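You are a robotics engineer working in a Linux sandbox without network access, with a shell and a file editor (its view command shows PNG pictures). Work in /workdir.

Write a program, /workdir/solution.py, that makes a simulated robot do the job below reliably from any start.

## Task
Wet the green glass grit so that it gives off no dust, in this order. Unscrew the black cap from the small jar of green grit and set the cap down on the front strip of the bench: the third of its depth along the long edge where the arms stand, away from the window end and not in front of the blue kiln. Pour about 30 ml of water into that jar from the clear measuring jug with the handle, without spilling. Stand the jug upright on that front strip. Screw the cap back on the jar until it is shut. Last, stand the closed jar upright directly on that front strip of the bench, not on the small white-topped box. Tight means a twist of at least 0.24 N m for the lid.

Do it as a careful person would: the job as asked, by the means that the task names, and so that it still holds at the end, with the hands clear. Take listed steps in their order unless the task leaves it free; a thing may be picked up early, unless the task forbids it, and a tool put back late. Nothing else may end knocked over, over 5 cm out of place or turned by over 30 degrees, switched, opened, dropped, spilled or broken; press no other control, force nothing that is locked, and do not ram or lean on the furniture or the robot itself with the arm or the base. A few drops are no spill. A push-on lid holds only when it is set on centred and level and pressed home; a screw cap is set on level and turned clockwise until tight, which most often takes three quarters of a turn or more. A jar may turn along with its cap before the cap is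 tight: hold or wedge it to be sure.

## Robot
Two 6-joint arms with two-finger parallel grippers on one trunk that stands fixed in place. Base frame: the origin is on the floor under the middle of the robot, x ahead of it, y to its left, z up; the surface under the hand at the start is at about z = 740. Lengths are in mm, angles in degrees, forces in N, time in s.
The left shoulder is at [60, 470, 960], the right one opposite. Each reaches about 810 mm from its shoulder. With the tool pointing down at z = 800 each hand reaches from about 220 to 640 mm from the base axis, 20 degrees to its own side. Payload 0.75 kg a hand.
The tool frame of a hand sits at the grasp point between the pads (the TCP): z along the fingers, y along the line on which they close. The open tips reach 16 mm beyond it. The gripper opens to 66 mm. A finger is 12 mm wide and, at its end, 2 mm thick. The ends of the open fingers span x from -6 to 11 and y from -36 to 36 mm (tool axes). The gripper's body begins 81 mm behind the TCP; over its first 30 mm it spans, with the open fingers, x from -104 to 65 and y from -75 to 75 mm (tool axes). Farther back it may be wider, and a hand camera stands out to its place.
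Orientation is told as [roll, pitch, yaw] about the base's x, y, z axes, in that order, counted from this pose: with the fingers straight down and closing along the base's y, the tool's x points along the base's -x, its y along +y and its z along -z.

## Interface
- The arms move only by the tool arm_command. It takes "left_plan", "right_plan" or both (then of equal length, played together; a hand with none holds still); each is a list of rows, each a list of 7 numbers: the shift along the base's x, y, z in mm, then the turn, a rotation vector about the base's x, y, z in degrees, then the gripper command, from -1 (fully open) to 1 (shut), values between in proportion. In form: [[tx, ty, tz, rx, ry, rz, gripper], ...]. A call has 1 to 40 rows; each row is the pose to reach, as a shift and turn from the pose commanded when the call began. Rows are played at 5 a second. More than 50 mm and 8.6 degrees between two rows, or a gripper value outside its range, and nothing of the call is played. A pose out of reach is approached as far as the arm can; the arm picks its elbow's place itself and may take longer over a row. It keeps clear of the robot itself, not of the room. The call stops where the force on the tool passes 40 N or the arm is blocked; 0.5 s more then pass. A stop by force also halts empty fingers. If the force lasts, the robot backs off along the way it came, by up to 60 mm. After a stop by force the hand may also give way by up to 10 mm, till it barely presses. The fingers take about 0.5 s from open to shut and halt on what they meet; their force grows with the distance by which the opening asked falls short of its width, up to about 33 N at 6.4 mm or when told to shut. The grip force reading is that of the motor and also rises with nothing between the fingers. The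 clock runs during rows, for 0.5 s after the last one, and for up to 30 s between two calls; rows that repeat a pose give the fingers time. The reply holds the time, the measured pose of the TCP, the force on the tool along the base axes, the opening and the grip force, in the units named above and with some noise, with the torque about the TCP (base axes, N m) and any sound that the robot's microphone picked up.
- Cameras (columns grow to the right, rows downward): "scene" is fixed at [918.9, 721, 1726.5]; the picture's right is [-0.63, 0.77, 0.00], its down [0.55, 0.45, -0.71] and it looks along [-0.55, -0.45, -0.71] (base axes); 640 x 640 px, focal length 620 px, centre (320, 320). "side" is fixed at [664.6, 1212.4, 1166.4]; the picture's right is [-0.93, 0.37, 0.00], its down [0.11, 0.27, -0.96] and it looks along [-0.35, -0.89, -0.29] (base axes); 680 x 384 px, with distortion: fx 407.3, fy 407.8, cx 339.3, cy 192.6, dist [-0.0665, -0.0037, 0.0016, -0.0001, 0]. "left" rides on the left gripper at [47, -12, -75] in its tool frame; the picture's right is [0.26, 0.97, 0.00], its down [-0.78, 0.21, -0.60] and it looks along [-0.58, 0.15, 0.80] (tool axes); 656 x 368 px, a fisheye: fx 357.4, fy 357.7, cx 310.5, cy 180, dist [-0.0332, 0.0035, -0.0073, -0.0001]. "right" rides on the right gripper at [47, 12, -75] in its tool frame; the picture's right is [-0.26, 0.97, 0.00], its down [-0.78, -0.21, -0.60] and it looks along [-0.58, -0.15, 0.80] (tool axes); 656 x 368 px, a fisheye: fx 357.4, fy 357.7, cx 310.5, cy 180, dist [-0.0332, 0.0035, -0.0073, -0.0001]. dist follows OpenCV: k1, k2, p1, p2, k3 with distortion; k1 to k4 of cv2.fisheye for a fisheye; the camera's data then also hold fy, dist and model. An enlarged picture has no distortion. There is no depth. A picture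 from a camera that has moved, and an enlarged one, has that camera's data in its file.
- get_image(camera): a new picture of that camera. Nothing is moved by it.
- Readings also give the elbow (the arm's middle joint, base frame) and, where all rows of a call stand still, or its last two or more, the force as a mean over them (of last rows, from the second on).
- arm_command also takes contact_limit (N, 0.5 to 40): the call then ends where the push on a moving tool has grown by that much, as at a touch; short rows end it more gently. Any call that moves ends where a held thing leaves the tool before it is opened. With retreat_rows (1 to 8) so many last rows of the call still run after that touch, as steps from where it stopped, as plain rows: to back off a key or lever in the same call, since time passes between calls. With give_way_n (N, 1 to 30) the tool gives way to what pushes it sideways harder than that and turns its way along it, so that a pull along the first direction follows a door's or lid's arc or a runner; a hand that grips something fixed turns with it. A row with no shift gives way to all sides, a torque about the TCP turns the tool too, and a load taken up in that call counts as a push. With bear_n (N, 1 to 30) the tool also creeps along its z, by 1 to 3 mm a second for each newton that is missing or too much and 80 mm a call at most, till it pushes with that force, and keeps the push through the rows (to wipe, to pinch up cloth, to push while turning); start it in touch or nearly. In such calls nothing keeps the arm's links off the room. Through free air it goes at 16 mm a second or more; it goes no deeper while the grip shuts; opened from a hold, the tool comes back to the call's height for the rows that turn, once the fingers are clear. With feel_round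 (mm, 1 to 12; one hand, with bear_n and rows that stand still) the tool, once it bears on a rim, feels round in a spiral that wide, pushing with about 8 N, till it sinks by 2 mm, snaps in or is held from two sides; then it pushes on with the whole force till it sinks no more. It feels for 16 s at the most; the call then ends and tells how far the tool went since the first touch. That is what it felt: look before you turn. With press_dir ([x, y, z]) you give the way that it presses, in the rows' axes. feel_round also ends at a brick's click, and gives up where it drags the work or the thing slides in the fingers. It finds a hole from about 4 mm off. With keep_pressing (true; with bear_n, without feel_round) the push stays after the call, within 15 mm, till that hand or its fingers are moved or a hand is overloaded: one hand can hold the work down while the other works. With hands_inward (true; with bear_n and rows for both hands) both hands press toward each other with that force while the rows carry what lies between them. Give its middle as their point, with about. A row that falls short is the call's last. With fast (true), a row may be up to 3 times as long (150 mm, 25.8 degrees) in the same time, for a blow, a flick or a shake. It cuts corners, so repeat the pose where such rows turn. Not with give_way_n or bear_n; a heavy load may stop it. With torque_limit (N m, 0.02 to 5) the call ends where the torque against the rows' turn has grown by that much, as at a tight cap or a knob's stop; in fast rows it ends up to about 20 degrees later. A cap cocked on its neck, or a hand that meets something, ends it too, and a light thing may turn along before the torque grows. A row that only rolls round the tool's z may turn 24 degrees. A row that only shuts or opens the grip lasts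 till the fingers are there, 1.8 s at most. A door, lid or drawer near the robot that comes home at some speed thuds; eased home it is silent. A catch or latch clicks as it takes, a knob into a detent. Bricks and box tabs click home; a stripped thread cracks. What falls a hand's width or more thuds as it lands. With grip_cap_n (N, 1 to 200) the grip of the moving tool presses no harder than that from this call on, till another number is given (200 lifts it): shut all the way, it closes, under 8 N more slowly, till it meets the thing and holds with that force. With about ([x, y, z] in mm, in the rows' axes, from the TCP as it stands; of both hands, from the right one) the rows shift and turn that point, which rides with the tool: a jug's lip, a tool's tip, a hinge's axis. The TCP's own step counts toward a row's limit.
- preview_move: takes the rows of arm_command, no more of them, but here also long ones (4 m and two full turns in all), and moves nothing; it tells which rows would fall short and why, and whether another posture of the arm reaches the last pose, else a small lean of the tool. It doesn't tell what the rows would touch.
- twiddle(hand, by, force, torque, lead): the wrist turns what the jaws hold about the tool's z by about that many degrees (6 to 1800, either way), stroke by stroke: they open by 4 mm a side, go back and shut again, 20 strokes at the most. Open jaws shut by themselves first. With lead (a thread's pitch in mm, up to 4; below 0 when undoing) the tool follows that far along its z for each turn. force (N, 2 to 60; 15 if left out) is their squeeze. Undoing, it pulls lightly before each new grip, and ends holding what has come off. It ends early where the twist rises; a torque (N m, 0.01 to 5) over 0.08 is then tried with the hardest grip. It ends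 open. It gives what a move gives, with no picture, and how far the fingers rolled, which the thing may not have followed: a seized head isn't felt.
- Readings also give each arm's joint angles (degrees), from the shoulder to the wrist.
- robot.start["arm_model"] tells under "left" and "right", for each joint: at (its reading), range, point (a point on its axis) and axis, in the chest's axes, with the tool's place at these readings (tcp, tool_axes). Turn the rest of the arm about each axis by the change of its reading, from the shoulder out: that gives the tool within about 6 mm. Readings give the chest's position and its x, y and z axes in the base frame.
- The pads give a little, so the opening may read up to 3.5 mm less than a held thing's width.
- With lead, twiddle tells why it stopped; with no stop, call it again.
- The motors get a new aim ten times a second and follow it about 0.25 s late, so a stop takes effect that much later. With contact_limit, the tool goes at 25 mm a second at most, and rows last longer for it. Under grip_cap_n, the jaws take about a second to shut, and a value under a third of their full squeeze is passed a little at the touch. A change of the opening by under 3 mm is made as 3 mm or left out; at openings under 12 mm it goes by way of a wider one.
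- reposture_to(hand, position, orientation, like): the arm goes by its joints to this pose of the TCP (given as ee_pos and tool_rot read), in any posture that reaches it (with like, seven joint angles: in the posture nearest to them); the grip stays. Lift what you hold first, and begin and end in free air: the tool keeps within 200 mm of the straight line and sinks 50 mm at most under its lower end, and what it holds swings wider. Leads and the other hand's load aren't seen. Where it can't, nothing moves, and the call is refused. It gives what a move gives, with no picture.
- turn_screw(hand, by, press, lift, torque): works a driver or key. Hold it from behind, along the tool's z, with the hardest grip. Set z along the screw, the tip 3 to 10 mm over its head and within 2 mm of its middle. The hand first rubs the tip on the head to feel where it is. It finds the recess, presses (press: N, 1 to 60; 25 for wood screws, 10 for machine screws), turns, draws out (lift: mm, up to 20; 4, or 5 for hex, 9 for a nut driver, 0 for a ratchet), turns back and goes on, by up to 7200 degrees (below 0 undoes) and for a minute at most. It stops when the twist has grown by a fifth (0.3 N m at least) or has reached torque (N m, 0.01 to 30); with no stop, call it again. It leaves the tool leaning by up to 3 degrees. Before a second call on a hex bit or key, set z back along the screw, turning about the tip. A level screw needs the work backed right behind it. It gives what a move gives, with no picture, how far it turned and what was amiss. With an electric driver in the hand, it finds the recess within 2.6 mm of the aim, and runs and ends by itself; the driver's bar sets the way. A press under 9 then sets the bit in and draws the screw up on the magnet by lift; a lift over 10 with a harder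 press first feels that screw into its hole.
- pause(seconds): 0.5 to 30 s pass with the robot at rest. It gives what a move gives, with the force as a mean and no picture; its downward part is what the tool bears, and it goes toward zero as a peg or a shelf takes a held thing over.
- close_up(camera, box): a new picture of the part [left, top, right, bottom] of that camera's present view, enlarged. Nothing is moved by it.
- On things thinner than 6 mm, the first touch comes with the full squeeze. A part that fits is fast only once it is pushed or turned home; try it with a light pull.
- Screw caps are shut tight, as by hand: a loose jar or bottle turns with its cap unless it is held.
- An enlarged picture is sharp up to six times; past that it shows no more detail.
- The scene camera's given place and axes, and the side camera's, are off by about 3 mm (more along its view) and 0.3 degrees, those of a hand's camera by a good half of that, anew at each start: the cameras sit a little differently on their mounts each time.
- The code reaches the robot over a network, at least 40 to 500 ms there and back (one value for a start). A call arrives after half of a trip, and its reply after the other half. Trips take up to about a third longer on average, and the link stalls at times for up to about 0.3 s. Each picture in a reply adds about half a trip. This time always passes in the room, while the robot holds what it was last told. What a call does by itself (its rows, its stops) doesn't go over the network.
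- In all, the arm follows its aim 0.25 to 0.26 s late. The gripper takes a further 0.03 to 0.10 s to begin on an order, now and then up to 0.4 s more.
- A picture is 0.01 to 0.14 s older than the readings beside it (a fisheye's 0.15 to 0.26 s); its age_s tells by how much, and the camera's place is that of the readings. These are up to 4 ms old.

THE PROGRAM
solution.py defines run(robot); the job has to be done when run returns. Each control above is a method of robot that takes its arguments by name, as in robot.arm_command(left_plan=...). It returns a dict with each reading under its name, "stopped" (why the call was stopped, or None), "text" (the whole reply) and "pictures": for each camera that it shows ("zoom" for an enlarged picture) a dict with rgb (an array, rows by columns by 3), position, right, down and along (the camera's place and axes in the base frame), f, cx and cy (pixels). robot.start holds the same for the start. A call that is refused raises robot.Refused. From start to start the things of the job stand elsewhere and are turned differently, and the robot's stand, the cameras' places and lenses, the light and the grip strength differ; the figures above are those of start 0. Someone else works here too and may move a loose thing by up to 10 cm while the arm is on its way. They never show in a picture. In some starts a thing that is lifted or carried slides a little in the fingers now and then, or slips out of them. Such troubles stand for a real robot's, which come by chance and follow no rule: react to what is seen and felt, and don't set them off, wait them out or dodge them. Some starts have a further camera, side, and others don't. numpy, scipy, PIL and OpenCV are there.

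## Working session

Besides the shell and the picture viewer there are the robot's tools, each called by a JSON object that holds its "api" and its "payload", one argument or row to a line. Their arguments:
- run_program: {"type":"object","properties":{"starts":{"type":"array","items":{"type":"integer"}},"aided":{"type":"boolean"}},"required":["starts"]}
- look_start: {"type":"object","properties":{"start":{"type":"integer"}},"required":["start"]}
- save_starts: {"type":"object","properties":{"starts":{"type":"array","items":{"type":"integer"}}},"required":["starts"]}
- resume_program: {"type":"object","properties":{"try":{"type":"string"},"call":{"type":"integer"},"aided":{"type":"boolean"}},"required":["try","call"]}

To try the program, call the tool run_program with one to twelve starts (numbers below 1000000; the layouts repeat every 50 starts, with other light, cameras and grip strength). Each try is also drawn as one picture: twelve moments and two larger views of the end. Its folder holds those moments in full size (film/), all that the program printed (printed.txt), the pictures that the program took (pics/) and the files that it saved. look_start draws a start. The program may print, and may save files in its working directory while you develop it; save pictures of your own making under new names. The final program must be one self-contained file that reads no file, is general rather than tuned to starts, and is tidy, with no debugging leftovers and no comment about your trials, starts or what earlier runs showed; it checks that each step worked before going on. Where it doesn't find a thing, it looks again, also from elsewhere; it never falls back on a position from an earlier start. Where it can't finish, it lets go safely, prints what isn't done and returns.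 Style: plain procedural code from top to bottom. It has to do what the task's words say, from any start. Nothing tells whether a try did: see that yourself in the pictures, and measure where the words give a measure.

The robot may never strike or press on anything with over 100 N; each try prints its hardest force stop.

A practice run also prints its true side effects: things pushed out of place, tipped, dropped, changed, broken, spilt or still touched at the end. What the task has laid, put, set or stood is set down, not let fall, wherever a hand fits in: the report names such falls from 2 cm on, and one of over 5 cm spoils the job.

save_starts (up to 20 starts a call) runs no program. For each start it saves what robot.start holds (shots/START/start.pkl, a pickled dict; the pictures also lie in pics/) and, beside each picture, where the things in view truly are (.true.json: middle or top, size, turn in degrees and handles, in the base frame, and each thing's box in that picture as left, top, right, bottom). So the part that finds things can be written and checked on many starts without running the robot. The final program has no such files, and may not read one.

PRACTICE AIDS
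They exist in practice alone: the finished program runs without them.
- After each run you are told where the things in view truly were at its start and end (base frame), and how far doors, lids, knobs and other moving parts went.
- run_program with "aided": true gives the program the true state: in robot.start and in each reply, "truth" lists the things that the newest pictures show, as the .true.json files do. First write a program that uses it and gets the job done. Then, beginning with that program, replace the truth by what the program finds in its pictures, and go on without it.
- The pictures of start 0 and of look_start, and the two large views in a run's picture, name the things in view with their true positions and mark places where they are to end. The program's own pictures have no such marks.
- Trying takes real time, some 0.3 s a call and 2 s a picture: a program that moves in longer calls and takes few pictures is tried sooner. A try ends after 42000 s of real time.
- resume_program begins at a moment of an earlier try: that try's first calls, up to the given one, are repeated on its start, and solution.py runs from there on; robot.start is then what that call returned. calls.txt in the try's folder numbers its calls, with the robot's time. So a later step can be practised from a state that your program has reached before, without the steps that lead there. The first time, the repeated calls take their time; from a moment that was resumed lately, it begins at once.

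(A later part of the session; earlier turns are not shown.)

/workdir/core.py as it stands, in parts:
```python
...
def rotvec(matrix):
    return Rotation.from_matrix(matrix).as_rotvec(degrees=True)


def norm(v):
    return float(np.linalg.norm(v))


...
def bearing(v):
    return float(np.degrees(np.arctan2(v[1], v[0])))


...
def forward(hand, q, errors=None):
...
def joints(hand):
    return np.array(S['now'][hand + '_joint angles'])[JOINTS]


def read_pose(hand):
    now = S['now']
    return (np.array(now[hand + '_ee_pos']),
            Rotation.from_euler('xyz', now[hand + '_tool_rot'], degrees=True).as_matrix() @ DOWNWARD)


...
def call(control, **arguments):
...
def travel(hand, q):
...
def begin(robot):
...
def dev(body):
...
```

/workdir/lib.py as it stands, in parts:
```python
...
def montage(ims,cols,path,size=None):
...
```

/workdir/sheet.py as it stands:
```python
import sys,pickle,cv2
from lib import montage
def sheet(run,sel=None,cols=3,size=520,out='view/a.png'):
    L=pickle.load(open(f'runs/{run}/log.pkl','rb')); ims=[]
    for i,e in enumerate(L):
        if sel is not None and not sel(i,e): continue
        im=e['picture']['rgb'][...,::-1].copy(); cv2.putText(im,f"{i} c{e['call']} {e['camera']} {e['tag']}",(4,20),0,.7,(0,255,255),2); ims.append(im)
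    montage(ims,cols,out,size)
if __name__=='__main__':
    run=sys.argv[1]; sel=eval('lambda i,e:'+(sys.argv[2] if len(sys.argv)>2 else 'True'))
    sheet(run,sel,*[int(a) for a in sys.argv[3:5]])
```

{"api": "resume_program", "payload": {
  "try": "012_start34",
  "call": 71,
  "aided": true
}}

```text
start 34: the program ran to its end; ended at 118 s after 60 calls; force stops 0; side effects: water jug tipped; spilled 22 ml or g; water jug is still touched; something was spilt; picture: runs/013_start34/film.png
truly, at the start (base frame, mm): green frit jar middle [380.0, -150.0, 842.0], turned -90.0 degrees; lid middle [380.0, -150.0, 876.0], turned -90.0 degrees; bench front strip top [400.0, 150.0, 740.0], turned -90.0 degrees; measuring jug middle [433.0, 250.0, 812.0], turned 62.0 degrees; dark lens box middle [380.0, -150.0, 773.0], turned -90.0 degrees; ultraviolet lamp slider middle [555.0, -29.0, 769.0], slid to -0.0 (shut 0.0, open 8.0); lid middle [635.0, -145.0, 810.0], turned -90.0 degrees; ultraviolet hand lamp middle [555.0, -27.0, 754.0], turned -90.0 degrees; lid middle [650.0, -80.0, 810.0], turned -90.0 degrees; quench jar middle [625.0, -230.0, 790.0], turned -90.0 degrees; coral frit jar middle [635.0, -145.0, 776.0], turned -90.0 degrees
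truly, at the end (base frame, mm): green frit jar middle [376.0, -151.0, 842.0], turned -90.0 degrees; lid middle [379.0, -322.0, 746.0], turned -149.0 degrees; bench front strip top [400.0, 150.0, 740.0], turned -90.0 degrees; measuring jug middle [453.0, -84.0, 943.0], turned 45.0 degrees; dark lens box middle [381.0, -150.0, 773.0], turned -90.0 degrees; cobalt rod end middle [576.0, -335.0, 747.0], turned -100.0 degrees; scrap glass tin middle [600.0, -335.0, 770.0], turned -90.0 degrees; sea green rod end middle [592.0, -335.0, 747.0], turned -92.0 degrees; quench jar middle [625.0, -230.0, 790.0], turned -90.0 degrees; white rod end middle [624.0, -335.0, 747.0], turned -76.0 degrees; ultraviolet lamp slider middle [555.0, -29.0, 769.0], slid to -0.0 (shut 0.0, open 8.0); lid middle [635.0, -145.0, 810.0], turned -90.0 degrees; lid middle [650.0, -80.0, 810.0], turned -90.0 degrees; ultraviolet hand lamp middle [555.0, -27.0, 754.0], turned -90.0 degrees; coral frit jar middle [635.0, -145.0, 776.0], turned -90.0 degrees; cobalt frit jar middle [650.0, -80.0, 776.0], turned -90.0 degrees
truly, parts that move: ultraviolet lamp slider slides from 0 (shut) to 8 (open) mm: -0 at the start, -0 to -0 on the way, -0 at the end; lighter button slides from 0 (shut) to 6 (open) mm: -0 at the start, -0 to -0 on the way, -0 at the end; tweezer arm turns from 0 (shut) to 5 (open) degrees: -0 at the start, -0 to -0 on the way, -0 at the end
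```

```bash
cd /workdir && cat runs/013_start34/out.txt && python3 sheet.py 013_start34 '"zoom" in e["camera"]' 5 340
```

```text
[  11.7   12.3  113.6   34.7   57.5 -106.6] 4.961441057594705e-12
 72  89.3 r move [ 278.9 -267.4  924.1] err [ 1.9  2.  -2.8] [-0.6  0.5 -0.1] q [ 41.  -20.9 144.1   5.1  28.   -6.4] F [7.7, 9.2, -4.4] [0.17, -0.31, -0.01] o 65.7
 73  92.1 r travel [ 397.4 -299.5  892.3]  q [  11.5   11.7  114.4   35.2   58.  -107. ] F [-12.8, -1.6, 0.0] [-0.13, -0.34, -0.14] o 65.7
[ 49.4  30.7  83.8   6.2 -15.4  -3.3] 2.0403885455460325e-09
 76  95.6 l travel [ 504.1  -32.9 1033.8]  q [ 49.4  30.8  84.3   6.2 -17.   -4. ] F [-15.6, 16.2, -2.8] [-0.1, -0.39, 0.05] o 6.3
      true measuring jug ([444.0, -88.0, 1004.0], 43.0, 2, [928.0, 1080.0], [[503.0, -34.0, 1014.0]])
 77  97.0 l move [ 510.6  -30.7 1035.5] err [  2.4  -1.  -17.4] [ 1.   1.6 -0.7] q [ 49.7  30.8  82.2  22.4 -13.2 -38.6] F [-8.3, 7.1, -9.4] [-0.02, -0.45, 0.05] o 6.3
      true measuring jug ([458.0, -75.0, 982.0], 41.0, 20, [882.0, 1082.0], [[513.0, -27.0, 1016.0]])      true green frit jar ([376.0, -151.0, 842.0], -90.0, 0, [806.0, 879.0], '')
 78  98.6 l move [ 499.   -43.4 1049.2] err [  1.9  -3.2 -12.5] [ 0.8  1.1 -1.3] q [ 52.8  30.8  80.8  41.2 -16.7 -76.4] F [0.7, -2.7, -8.8] [0.2, 0.2, -0.22] o 6.3
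      true measuring jug ([462.0, -73.0, 975.0], 40.0, 41, [862.0, 1088.0], [[505.0, -37.0, 1032.0]])      true green frit jar ([376.0, -151.0, 842.0], -90.0, 0, [806.0, 879.0], '')
 79 100.0 l move [ 480.9  -56.6 1065.3] err [ 1.6  0.1 14.9] [-1.4 -0.6 -1.2] q [ 56.3  30.7  80.9  44.5 -23.7 -93.4] F [13.5, -14.6, -4.7] [0.23, 0.15, -0.31] o 6.3
      true measuring jug ([461.0, -76.0, 981.0], 44.0, 55, [867.0, 1095.0], [[489.0, -49.0, 1051.0]])      true green frit jar ([376.0, -151.0, 842.0], -90.0, 0, [806.0, 879.0], '')
 80 100.9 l move [ 465.7  -63.2 1060.8] err [-2.9  3.4 24.8] [-1.7 -1.4 -0.2] q [  58.9   31.3   82.1   46.5  -29.1 -101.5] F [3.8, -1.9, 3.2] [0.23, 0.09, -0.3] o 6.3
      true measuring jug ([454.0, -77.0, 974.0], 47.0, 63, [861.0, 1086.0], [[474.0, -54.0, 1048.0]])      true green frit jar ([376.0, -151.0, 842.0], -90.0, 0, [806.0, 879.0], '')
 81 101.9 l move [ 460.9  -70.9 1023.9] err [-1.   1.9 -8.2] [ 0.8  0.5 -0.1] q [  60.1   34.6   82.2   48.   -30.8 -106.1] F [-10.1, 17.4, -1.2] [-0.01, -0.12, -0.02] o 6.3
      true measuring jug ([450.0, -77.0, 936.0], 41.0, 67, [827.0, 1045.0], [[469.0, -61.0, 1013.0]])      true green frit jar ([376.0, -151.0, 842.0], -90.0, 0, [806.0, 879.0], '')
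CHECKPOINT tilted 84
 85 103.0 l move [ 459.1  -75.7 1031.5] err [ 0.7  0.4 -1.3] [0.2 0.1 0.2] q [  60.7   34.9   80.9   49.4  -31.4 -109.5] F [-9.4, 18.9, -1.2] [0.15, 0.14, -0.35] o 6.3
      true measuring jug ([451.0, -81.0, 943.0], 43.0, 69, [836.0, 1051.0], [[468.0, -66.0, 1021.0]])      true green frit jar ([376.0, -151.0, 842.0], -90.0, 0, [806.0, 879.0], '')
 88 104.0 l move [ 457.   -78.6 1035.2] err [ 0.3 -0.7  0.5] [-0.  -0.1  0. ] q [  61.1   34.9   80.4   49.8  -31.8 -110.9] F [-9.8, 18.1, -1.1] [0.18, 0.15, -0.35] o 6.3
      true measuring jug ([450.0, -83.0, 947.0], 43.0, 70, [840.0, 1053.0], [[466.0, -68.0, 1025.0]])      true green frit jar ([376.0, -151.0, 842.0], -90.0, 0, [806.0, 879.0], '')
 91 105.0 l move [ 455.   -80.1 1036.7] err [ 0.1 -0.6  0.3] [-0.3 -0.2 -0.1] q [  61.3   34.9   80.3   49.5  -32.2 -111.5] F [-6.1, 13.3, -0.1] [0.16, 0.11, -0.3] o 5.9
      true measuring jug ([450.0, -84.0, 948.0], 44.0, 70, [842.0, 1055.0], [[464.0, -70.0, 1026.0]])      true green frit jar ([376.0, -151.0, 842.0], -90.0, 0, [806.0, 879.0], '')
 94 106.0 l move [ 453.   -80.7 1035.6] err [-0.1  0.5 -2.6] [ 0.3 -0.1  0.1] q [  61.6   35.    80.3   50.8  -32.3 -113.8] F [-9.0, 16.6, -2.4] [-0.09, -0.2, 0.12] o 5.9
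      true measuring jug ([448.0, -83.0, 947.0], 43.0, 72, [842.0, 1052.0], [[462.0, -71.0, 1026.0]])      true green frit jar ([376.0, -151.0, 842.0], -90.0, 0, [806.0, 879.0], '')
 97 107.1 l move [ 450.8  -83.4 1037.8] err [-0.4 -0.4 -2.1] [0.3 0.2 0. ] q [  62.    35.    79.7   52.1  -32.2 -116.1] F [-8.9, 14.5, -3.2] [-0.21, -0.14, 0.31] o 5.9
      true measuring jug ([447.0, -84.0, 949.0], 42.0, 73, [845.0, 1054.0], [[460.0, -73.0, 1028.0]])      true green frit jar ([376.0, -151.0, 842.0], -90.0, 0, [806.0, 879.0], '')
100 108.1 l move [ 449.5  -85.  1038.8] err [ 0.2 -0.3 -2.8] [ 0.1  0.4 -0.3] q [  62.1   35.    79.7   51.6  -32.2 -116.4] F [-7.0, 13.9, -1.5] [0.13, 0.3, -0.27] o 5.9
      true measuring jug ([447.0, -85.0, 950.0], 42.0, 73, [846.0, 1054.0], [[459.0, -74.0, 1029.0]])      true green frit jar ([376.0, -151.0, 842.0], -90.0, 0, [806.0, 879.0], '')
103 109.3 l move [ 447.5  -86.7 1043.2] err [ 0.1 -0.3  0. ] [ 0.  -0.1 -0.1] q [  62.6   35.    79.1   52.5  -32.8 -118.6] F [-4.3, 10.4, -2.0] [0.04, 0.23, -0.16] o 5.9
      true measuring jug ([446.0, -86.0, 955.0], 43.0, 75, [852.0, 1057.0], [[457.0, -76.0, 1034.0]])      true green frit jar ([376.0, -151.0, 842.0], -90.0, 0, [806.0, 879.0], '')
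108 110.5 l move [ 446.4  -88.  1044.8] err [ 0.8  0.2 -0. ] [-0.1 -0.1 -0.3] q [  62.7   35.    79.    52.4  -32.8 -119.5] F [-7.0, 14.6, -3.3] [0.09, 0.19, -0.29] o 5.9
      true measuring jug ([446.0, -87.0, 956.0], 43.0, 75, [854.0, 1058.0], [[456.0, -78.0, 1036.0]])      true green frit jar ([376.0, -151.0, 842.0], -90.0, 0, [806.0, 879.0], '')
111 111.5 l move [ 443.4  -89.8 1047.7] err [-0.2  0.3  1.4] [-0.2 -0.1  0. ] q [  63.2   35.    78.5   53.8  -33.5 -121.6] F [-7.8, 15.5, -2.9] [0.17, 0.15, -0.32] o 5.9
      true measuring jug ([444.0, -88.0, 959.0], 45.0, 76, [857.0, 1061.0], [[453.0, -79.0, 1039.0]])      true green frit jar ([376.0, -151.0, 842.0], -90.0, 0, [806.0, 879.0], '')
114 112.5 l move [ 441.1  -91.7 1049.4] err [-0.5  0.2  1.6] [-0.4 -0.1  0. ] q [  63.5   35.    78.3   54.1  -33.7 -122.8] F [-6.0, 14.2, -3.2] [0.13, 0.26, -0.32] o 5.9
      true measuring jug ([443.0, -89.0, 961.0], 45.0, 77, [860.0, 1062.0], [[451.0, -81.0, 1041.0]])      true green frit jar ([376.0, -151.0, 842.0], -90.0, 0, [806.0, 879.0], '')
117 113.5 l move [ 439.2  -93.6 1051. ] err [-0.4  0.1  1.8] [ 0.1 -0.2 -0.1] q [  63.8   35.    78.    54.7  -33.7 -124.9] F [-7.1, 16.2, -1.7] [0.09, 0.06, -0.23] o 5.9
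      true measuring jug ([443.0, -89.0, 963.0], 45.0, 79, [863.0, 1062.0], [[449.0, -83.0, 1043.0]])      true green frit jar ([376.0, -151.0, 842.0], -90.0, 0, [806.0, 879.0], '')
122 114.7 l move [ 437.4  -95.3 1054.5] err [-0.3  0.3  3.8] [-0.4  0.   0.1] q [  64.2   35.1   77.4   55.8  -34.1 -126.5] F [-8.6, 19.6, -0.1] [0.14, 0.12, -0.37] o 5.9
      true measuring jug ([442.0, -91.0, 966.0], 46.0, 79, [867.0, 1065.0], [[447.0, -84.0, 1046.0]])      true green frit jar ([376.0, -151.0, 842.0], -90.0, 0, [806.0, 879.0], '')
125 115.8 l move [ 435.3  -97.5 1053. ] err [-0.4 -0.1  1. ] [ 0.2 -0.1 -0. ] q [  64.5   35.3   77.2   56.   -34.2 -128.2] F [-8.3, 18.7, -0.9] [0.09, 0.2, -0.33] o 5.9
      true measuring jug ([441.0, -91.0, 965.0], 45.0, 81, [867.0, 1062.0], [[445.0, -87.0, 1045.0]])      true green frit jar ([376.0, -151.0, 842.0], -90.0, 0, [806.0, 879.0], '')
128 117.2 l move [ 462.2  -76.4 1031.6] err [ 0.3 -3.5 -2.4] [ 0.1 -0.4  0.4] q [  60.5   35.3   80.2   49.4  -31.4 -107.9] F [4.7, -10.3, -1.9] [-0.18, -0.16, 0.32] o 5.9
```

View /workdir/view/a.png

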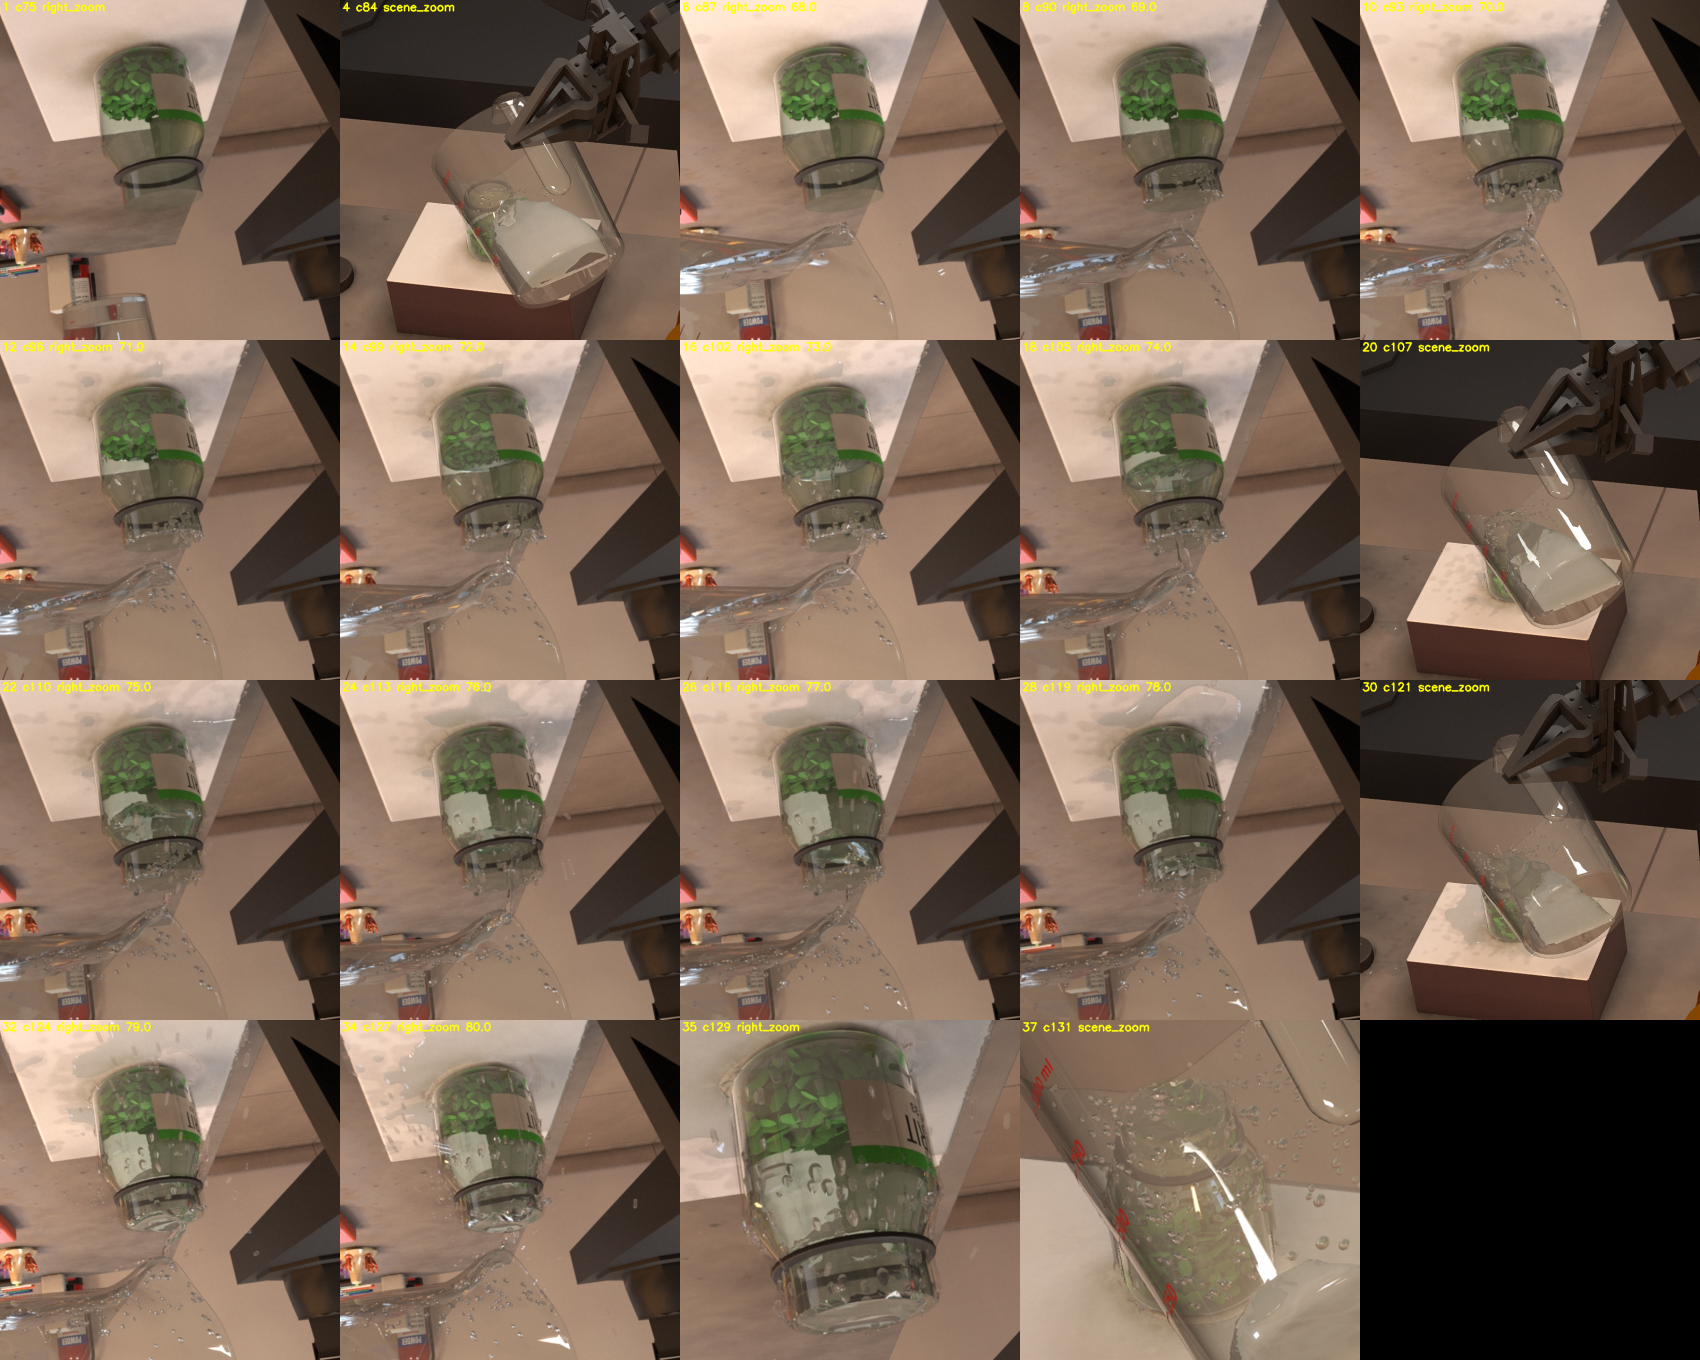

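```bash
cd /workdir
python3 - <<'EOF'
import pickle,cv2,numpy as np
from lib import montage
L=pickle.load(open('runs/013_start34/log.pkl','rb'))
ims=[]
for i in (1,6,8,10,12,14,16,18):
    im=L[i]['picture']['rgb'][::-1,::-1,::-1][130:600,130:560].copy(); cv2.putText(im,L[i]['tag'],(4,20),0,.7,(0,255,255),2); ims.append(im)
montage(ims,4,'view/a.png',480)
EOF
```

```text
(no output)
```

View /workdir/view/a.png

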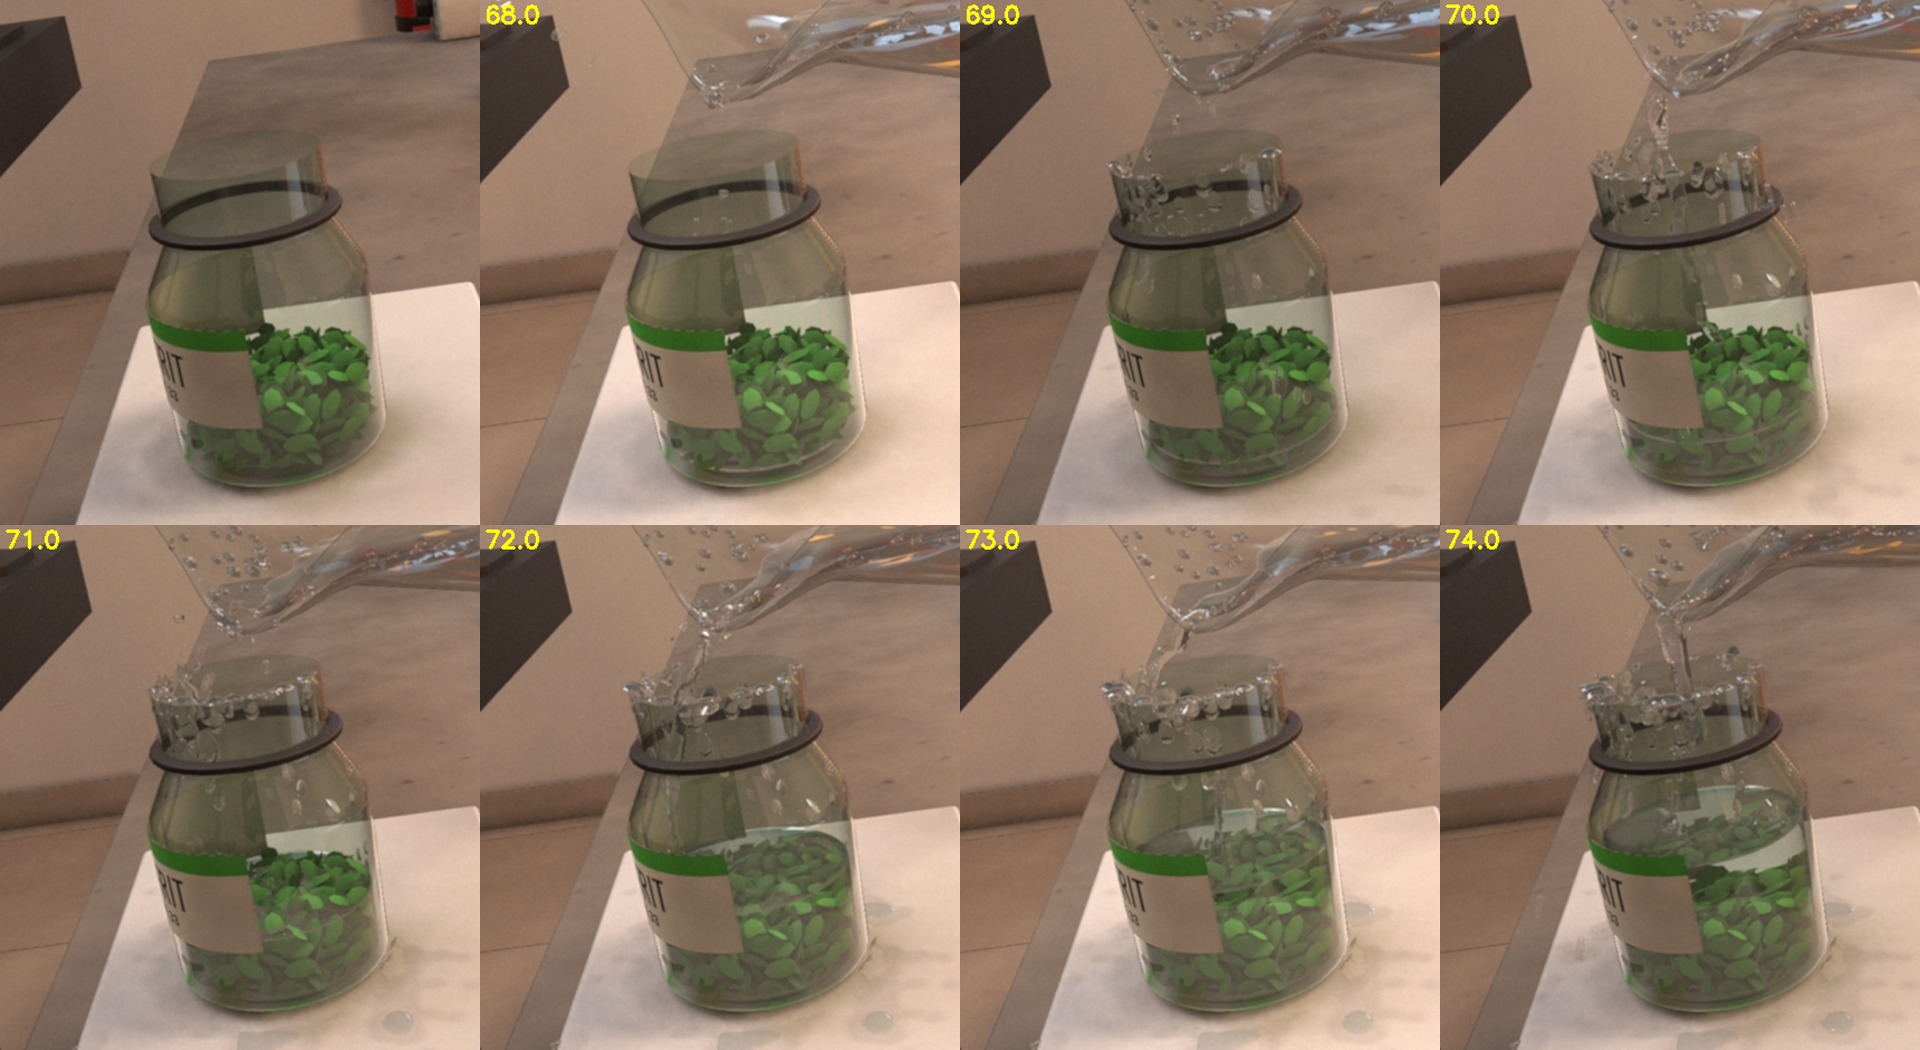

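```bash
cd /workdir && cat > t2.py <<'EOF'
import numpy as np, json, glob
z=np.arange(2.8,144.3,.25)+.125; r=47.9+z*9.7/145
for zz in (19.2,35.2,50.7,65.7,80,94,107.3,120.5): print(zz,(np.pi*r**2*.25)[z<zz].sum()/1000)
def V(th,lip=(69,144.3)):
    t=np.radians(th); H=lip[1]*np.cos(t)-lip[0]*np.sin(t)
    u=np.clip((z*np.cos(t)-H)/np.sin(t)/r,-1,1)
    return (r*r*(np.arccos(u)-u*np.sqrt(1-u*u))).sum()*.25/1000
print([(t,round(V(t)),round(V(t,(57.5,144.3)))) for t in range(56,90,2)])
for s in range(40):
    T=[]
    for f in glob.glob(f'shots/{s}/pics/*.true.json'):
        d=json.load(open(f)); T+= d['things'] if isinstance(d,dict) and 'things' in d else d
    T={t['name']:t for t in T}
    j=T['measuring jug']; a=T['green frit jar']['centre']; c=np.array(j['centre'][:2]); y=j['yaw']
    ax=c-14*np.array([np.cos(np.radians(y)),np.sin(np.radians(y))])
    print(s,a[:2],ax.round(),y,'dL',np.linalg.norm(ax-[60,470]).round(),'djar',(ax-a[:2]).round(), 'rel',round((y-np.degrees(np.arctan2(*(ax-[60,470])[::-1]))-90+180)%360-180))
EOF
python3 t2.py
python3 - <<'EOF'
import pickle,cv2,numpy as np,sys
sys.path.insert(0,'/workdir')
from lib import montage
L=pickle.load(open('/workdir/runs/013_start34/log.pkl','rb'))
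ims=[]
f=lambda i: np.log(cv2.GaussianBlur(L[i]['picture']['rgb'][::-1,::-1,::-1].astype(np.float32),(0,0),1)+8)[330:600,230:500]
for ref in (1,6):
  for i in (6,8,10,12,14):
    d=f(i)-f(ref); d-=np.median(d,axis=(0,1))
    ims.append(np.clip(128+400*d,0,255).astype(np.uint8))
montage(ims,5,'/workdir/view/a.png',380)
EOF
```

```text
19.2 122.63810185578063
35.2 246.9344842163199
50.7 372.502861036328
65.7 498.951856827734
80 623.6584718703967
94 750.6032940622176
107.3 874.8583739713958
120.5 1003.1778265155956
[(56, 346, 476), (58, 301, 431), (60, 258, 386), (62, 218, 343), (64, 181, 301), (66, 147, 261), (68, 115, 224), (70, 87, 188), (72, 61, 155), (74, 40, 123), (76, 22, 95), (78, 9, 68), (80, 2, 45), (82, 0, 25), (84, 0, 10), (86, 0, 0), (88, 0, 0)]
0 [380.0, -100.0] [348. 228.] -63.0 dL 376.0 djar [-32. 328.] rel -113
1 [430.0, -150.0] [399. 213.] -5.0 dL 425.0 djar [-31. 363.] rel -58
2 [380.0, -150.0] [419. 146.] 103.0 dL 483.0 djar [ 39. 296.] rel 55
3 [430.0, -200.0] [454. 162.] 1.0 dL 500.0 djar [ 24. 362.] rel -51
4 [430.0, -200.0] [449. -19.] 9.0 dL 625.0 djar [ 19. 181.] rel -30
5 [330.0, -150.0] [346.  53.] 116.0 dL 505.0 djar [ 16. 203.] rel 82
6 [380.0, -150.0] [437. 204.] 86.0 dL 461.0 djar [ 57. 354.] rel 31
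7 [430.0, -100.0] [374. 181.] 4.0 dL 427.0 djar [-56. 281.] rel -43
8 [380.0, -100.0] [433. 233.] -172.0 dL 442.0 djar [ 53. 333.] rel 130
9 [380.0, -150.0] [436. 156.] -103.0 dL 490.0 djar [ 56. 306.] rel -153
10 [380.0, -100.0] [391. 140.] 134.0 dL 467.0 djar [ 11. 240.] rel 89
11 [380.0, -200.0] [383. 180.] 159.0 dL 434.0 djar [  3. 380.] rel 111
12 [380.0, -100.0] [403. 227.] 154.0 dL 420.0 djar [ 23. 327.] rel 99
13 [330.0, -100.0] [369. 212.] 147.0 dL 402.0 djar [ 39. 312.] rel 97
14 [380.0, -150.0] [436. 109.] -178.0 dL 521.0 djar [ 56. 259.] rel 136
15 [380.0, -150.0] [435.  55.] 174.0 dL 560.0 djar [ 55. 205.] rel 132
16 [380.0, -100.0] [374. 237.] 152.0 dL 391.0 djar [ -6. 337.] rel 98
17 [330.0, -100.0] [284. 117.] 73.0 dL 418.0 djar [-46. 217.] rel 41
18 [380.0, -150.0] [420. 126.] -119.0 dL 498.0 djar [ 40. 276.] rel -165
19 [380.0, -150.0] [368. 224.] 64.0 dL 394.0 djar [-12. 374.] rel 13
20 [380.0, -200.0] [361.  59.] -64.0 dL 510.0 djar [-19. 259.] rel -100
21 [430.0, -150.0] [412.  92.] -43.0 dL 517.0 djar [-18. 242.] rel -86
22 [430.0, -150.0] [437. 224.] 136.0 dL 450.0 djar [  7. 374.] rel 79
23 [380.0, -150.0] [401. 115.] 121.0 dL 492.0 djar [ 21. 265.] rel 77
24 [330.0, -150.0] [358. 228.] -23.0 dL 384.0 djar [ 28. 378.] rel -74
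25 [430.0, -200.0] [462.  16.] -102.0 dL 607.0 djar [ 32. 216.] rel -143
26 [330.0, -150.0] [344. 225.] -129.0 dL 375.0 djar [ 14. 375.] rel -178
27 [380.0, -150.0] [378. 206.] -79.0 dL 414.0 djar [ -2. 356.] rel -129
28 [380.0, -200.0] [385. 134.] 1.0 dL 468.0 djar [  5. 334.] rel -43
29 [330.0, -200.0] [339.  73.] -107.0 dL 485.0 djar [  9. 273.] rel -142
30 [430.0, -150.0] [417.  76.] -72.0 dL 531.0 djar [-13. 226.] rel -114
31 [330.0, -200.0] [320.  55.] -99.0 dL 490.0 djar [-10. 255.] rel -131
32 [430.0, -150.0] [400. 108.] 38.0 dL 496.0 djar [-30. 258.] rel -5
33 [330.0, -150.0] [288.  87.] -25.0 dL 446.0 djar [-42. 237.] rel -56
34 [380.0, -150.0] [426. 238.] 62.0 dL 434.0 djar [ 46. 388.] rel 4
35 [380.0, -200.0] [375. 116.] 105.0 dL 473.0 djar [ -5. 316.] rel 63
36 [330.0, -150.0] [334. 227.] -157.0 dL 366.0 djar [  4. 377.] rel 155
37 [430.0, -150.0] [463. 223.] 54.0 dL 473.0 djar [ 33. 373.] rel -4
38 [380.0, -100.0] [424. 171.] -4.0 dL 471.0 djar [ 44. 271.] rel -55
39 [430.0, -150.0] [393.  88.] 1.0 dL 507.0 djar [-37. 238.] rel -40
```

View /workdir/view/a.png

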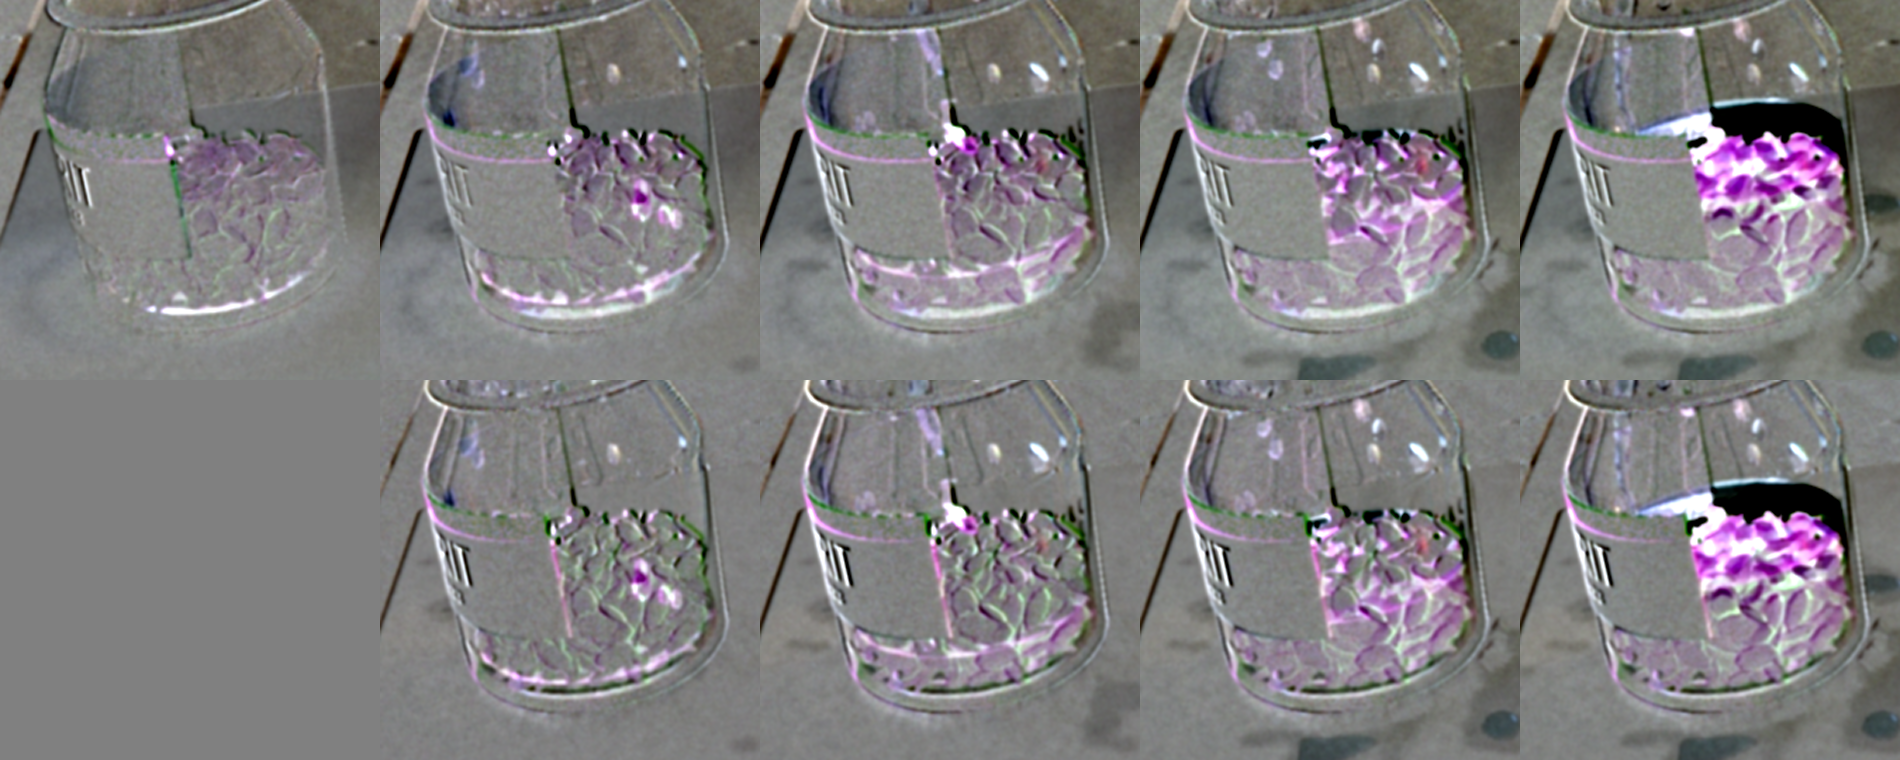

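```bash
cd /workdir
cat > solution.py <<'EOF'
import sys; sys.path.insert(0,'/workdir')
from core import *
import pickle
def run(robot):
    begin(robot); dev(body)
def body():
    D=[]
    for Q in ({'left':np.array([45,35,80,50,-32,-110.]),'right':np.array([45,15,83,1,79,0.])},{'left':np.array([30,-5,100,0,85,60.]),'right':np.array([25,5,115,2,50,-100.])}):
        for h in Q: travel(h,Q[h])
        cmd={h:Q[h].copy() for h in Q}
        scale=np.array([.15,.7,.4,.4,.4,.3])
        for s in [4,2,-1,-1,-1,-1,-1,-1,-1,-1,-2,1,1,1,1,1,1,1,1,2,-.5,-.5,-.5,-.5]:
            plans={}
            for h in Q:
                (P0,R0),(P1,R1)=forward(h,cmd[h]),forward(h,cmd[h]+s*scale); cmd[h]=cmd[h]+s*scale
                plans[h+'_plan']=[[*map(float,P1-P0),*map(float,rotvec(R1@R0.T)),-1.]]*2
            r=call('arm_command',**plans)
            for h in Q: D.append((h,cmd[h].copy(),joints(h),np.array(r[h+'_wrist_force']),np.array(r[h+'_wrist_torque']),read_pose(h)))
    pickle.dump(D,open('fr.pkl','wb'))
EOF
```

```text
(no output)
```

{"api": "run_program", "payload": {
  "starts": [0,3,7]
}}

```text
start 0: the program ran to its end; ended at 8 s after 3 calls; force stops 0; side effects: none; picture: runs/014_start0/film.png
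truly, at the start (base frame, mm): green frit jar middle [380.0, -100.0, 842.0], turned -90.0 degrees; lid middle [380.0, -100.0, 876.0], turned -90.0 degrees; bench front strip top [400.0, 200.0, 740.0], turned -90.0 degrees; measuring jug middle [354.0, 216.0, 812.0], turned -63.0 degrees; dark lens box middle [380.0, -100.0, 773.0], turned -90.0 degrees; ultraviolet lamp slider middle [555.0, 21.0, 769.0], slid to -0.0 (shut 0.0, open 8.0); ultraviolet hand lamp middle [555.0, 23.0, 754.0], turned -90.0 degrees
truly, at the end (base frame, mm): green frit jar middle [380.0, -100.0, 842.0], turned -90.0 degrees; lid middle [380.0, -100.0, 876.0], turned -90.0 degrees; bench front strip top [400.0, 200.0, 740.0], turned -90.0 degrees; measuring jug middle [354.0, 216.0, 812.0], turned -63.0 degrees; dark lens box middle [380.0, -100.0, 773.0], turned -90.0 degrees; lid middle [635.0, -95.0, 810.0], turned -90.0 degrees; lid middle [650.0, -30.0, 810.0], turned -90.0 degrees; ultraviolet lamp slider middle [555.0, 21.0, 769.0], slid to -0.0 (shut 0.0, open 8.0); ultraviolet hand lamp middle [555.0, 23.0, 754.0], turned -90.0 degrees; coral frit jar middle [635.0, -95.0, 776.0], turned -90.0 degrees; cobalt frit jar middle [650.0, -30.0, 776.0], turned -90.0 degrees; quench jar middle [625.0, -180.0, 790.0], turned -90.0 degrees; scrap glass tin middle [600.0, -285.0, 770.0], turned -90.0 degrees; frit dish middle [685.0, 55.0, 753.0], turned -90.0 degrees; coral rod end middle [608.0, -285.0, 747.0], turned -84.0 degrees; white rod end middle [624.0, -285.0, 747.0], turned -76.0 degrees
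truly, parts that move: ultraviolet lamp slider slides from 0 (shut) to 8 (open) mm: -0 at the start, -0 to -0 on the way, -0 at the end; tweezer arm turns from 0 (shut) to 5 (open) degrees: -0 at the start, -0 to -0 on the way, -0 at the end
Traceback (most recent call last):
  File "/workdir/core.py", line 328, in dev
    body()
    ~~~~^^
  File "solution.py", line 17, in body
    r=call('arm_command',**plans)
  File "/workdir/core.py", line 85, in call
    reply = getattr(S['robot'], control)(**arguments)
Refused: row 1 steps farther than a row can; nothing moved

start 3: the program ran to its end; ended at 10 s after 3 calls; force stops 0; side effects: none; picture: runs/014_start3/film.png
truly, at the start (base frame, mm): green frit jar middle [430.0, -200.0, 842.0], turned -90.0 degrees; lid middle [430.0, -200.0, 876.0], turned -90.0 degrees; bench front strip top [450.0, 100.0, 740.0], turned -90.0 degrees; measuring jug middle [468.0, 162.0, 812.0], turned 1.0 degrees; dark lens box middle [430.0, -200.0, 773.0], turned -90.0 degrees; lid middle [685.0, -195.0, 810.0], turned -90.0 degrees; quench jar middle [675.0, -280.0, 790.0], turned -90.0 degrees; scrap glass tin middle [650.0, -385.0, 770.0], turned -90.0 degrees
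truly, at the end (base frame, mm): green frit jar middle [430.0, -200.0, 842.0], turned -90.0 degrees; lid middle [430.0, -200.0, 876.0], turned -90.0 degrees; bench front strip top [450.0, 100.0, 740.0], turned -90.0 degrees; measuring jug middle [468.0, 162.0, 812.0], turned 1.0 degrees; dark lens box middle [430.0, -200.0, 773.0], turned -90.0 degrees; ultraviolet lamp slider middle [605.0, -79.0, 769.0], slid to -0.0 (shut 0.0, open 8.0); lid middle [700.0, -130.0, 810.0], turned -90.0 degrees; ultraviolet hand lamp middle [605.0, -77.0, 754.0], turned -90.0 degrees; lighter button middle [605.0, 187.0, 761.0], slid to -0.0 (shut 0.0, open 6.0); tweezer arm middle [662.0, 153.0, 748.0], turned to -0.0 degrees (shut 0.0, open 5.0); glass mashing tweezers middle [650.0, 175.0, 748.0], turned -90.0 degrees; frit dish middle [735.0, -45.0, 753.0], turned -90.0 degrees; cobalt frit jar middle [700.0, -130.0, 776.0], turned -90.0 degrees; lid middle [685.0, -195.0, 810.0], turned -90.0 degrees; spark lighter middle [605.0, 157.0, 750.0], turned -90.0 degrees; graphite paddle middle [775.0, 152.0, 750.0], turned -90.0 degrees
truly, parts that move: ultraviolet lamp slider slides from 0 (shut) to 8 (open) mm: -0 at the start, -0 to -0 on the way, -0 at the end; lighter button slides from 0 (shut) to 6 (open) mm: -0 at the start, -0 to -0 on the way, -0 at the end; tweezer arm turns from 0 (shut) to 5 (open) degrees: -0 at the start, -0 to -0 on the way, -0 at the end
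Traceback (most recent call last):
  File "/workdir/core.py", line 328, in dev
    body()
    ~~~~^^
  File "solution.py", line 17, in body
    r=call('arm_command',**plans)
  File "/workdir/core.py", line 85, in call
    reply = getattr(S['robot'], control)(**arguments)
Refused: row 1 steps farther than a row can; nothing moved

start 7: the program ran to its end; ended at 9 s after 3 calls; force stops 0; side effects: none; picture: runs/014_start7/film.png
truly, at the start (base frame, mm): green frit jar middle [430.0, -100.0, 842.0], turned -90.0 degrees; lid middle [430.0, -100.0, 876.0], turned -90.0 degrees; bench front strip top [450.0, 200.0, 740.0], turned -90.0 degrees; measuring jug middle [388.0, 182.0, 812.0], turned 4.0 degrees; dark lens box middle [430.0, -100.0, 773.0], turned -90.0 degrees
truly, at the end (base frame, mm): green frit jar middle [430.0, -100.0, 842.0], turned -90.0 degrees; lid middle [430.0, -100.0, 876.0], turned -90.0 degrees; bench front strip top [450.0, 200.0, 740.0], turned -90.0 degrees; measuring jug middle [388.0, 182.0, 812.0], turned 4.0 degrees; dark lens box middle [430.0, -100.0, 773.0], turned -90.0 degrees; lid middle [685.0, -95.0, 810.0], turned -90.0 degrees; ultraviolet lamp slider middle [605.0, 21.0, 769.0], slid to -0.0 (shut 0.0, open 8.0); lid middle [700.0, -30.0, 810.0], turned -90.0 degrees; ultraviolet hand lamp middle [605.0, 23.0, 754.0], turned -90.0 degrees; coral frit jar middle [685.0, -95.0, 776.0], turned -90.0 degrees; cobalt frit jar middle [700.0, -30.0, 776.0], turned -90.0 degrees; quench jar middle [675.0, -180.0, 790.0], turned -90.0 degrees; frit dish middle [735.0, 55.0, 753.0], turned -90.0 degrees; scrap glass tin middle [650.0, -285.0, 770.0], turned -90.0 degrees; lighter button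 middle [605.0, 287.0, 761.0], slid to -0.0 (shut 0.0, open 6.0); tweezer arm middle [662.0, 253.0, 748.0], turned to -0.0 degrees (shut 0.0, open 5.0)
truly, parts that move: lighter button slides from 0 (shut) to 6 (open) mm: -0 at the start, -0 to -0 on the way, -0 at the end; tweezer arm turns from 0 (shut) to 5 (open) degrees: -0 at the start, -0 to -0 on the way, -0 at the end; ultraviolet lamp slider slides from 0 (shut) to 8 (open) mm: -0 at the start, -0 to -0 on the way, -0 at the end
Traceback (most recent call last):
  File "/workdir/core.py", line 328, in dev
    body()
    ~~~~^^
  File "solution.py", line 17, in body
    r=call('arm_command',**plans)
  File "/workdir/core.py", line 85, in call
    reply = getattr(S['robot'], control)(**arguments)
Refused: row 1 steps farther than a row can; nothing moved
```

```bash
cd /workdir && sed -i 's/for s in \[4,2,-1/for s in [2,2,2,-1/' solution.py
```

```text
(no output)
```

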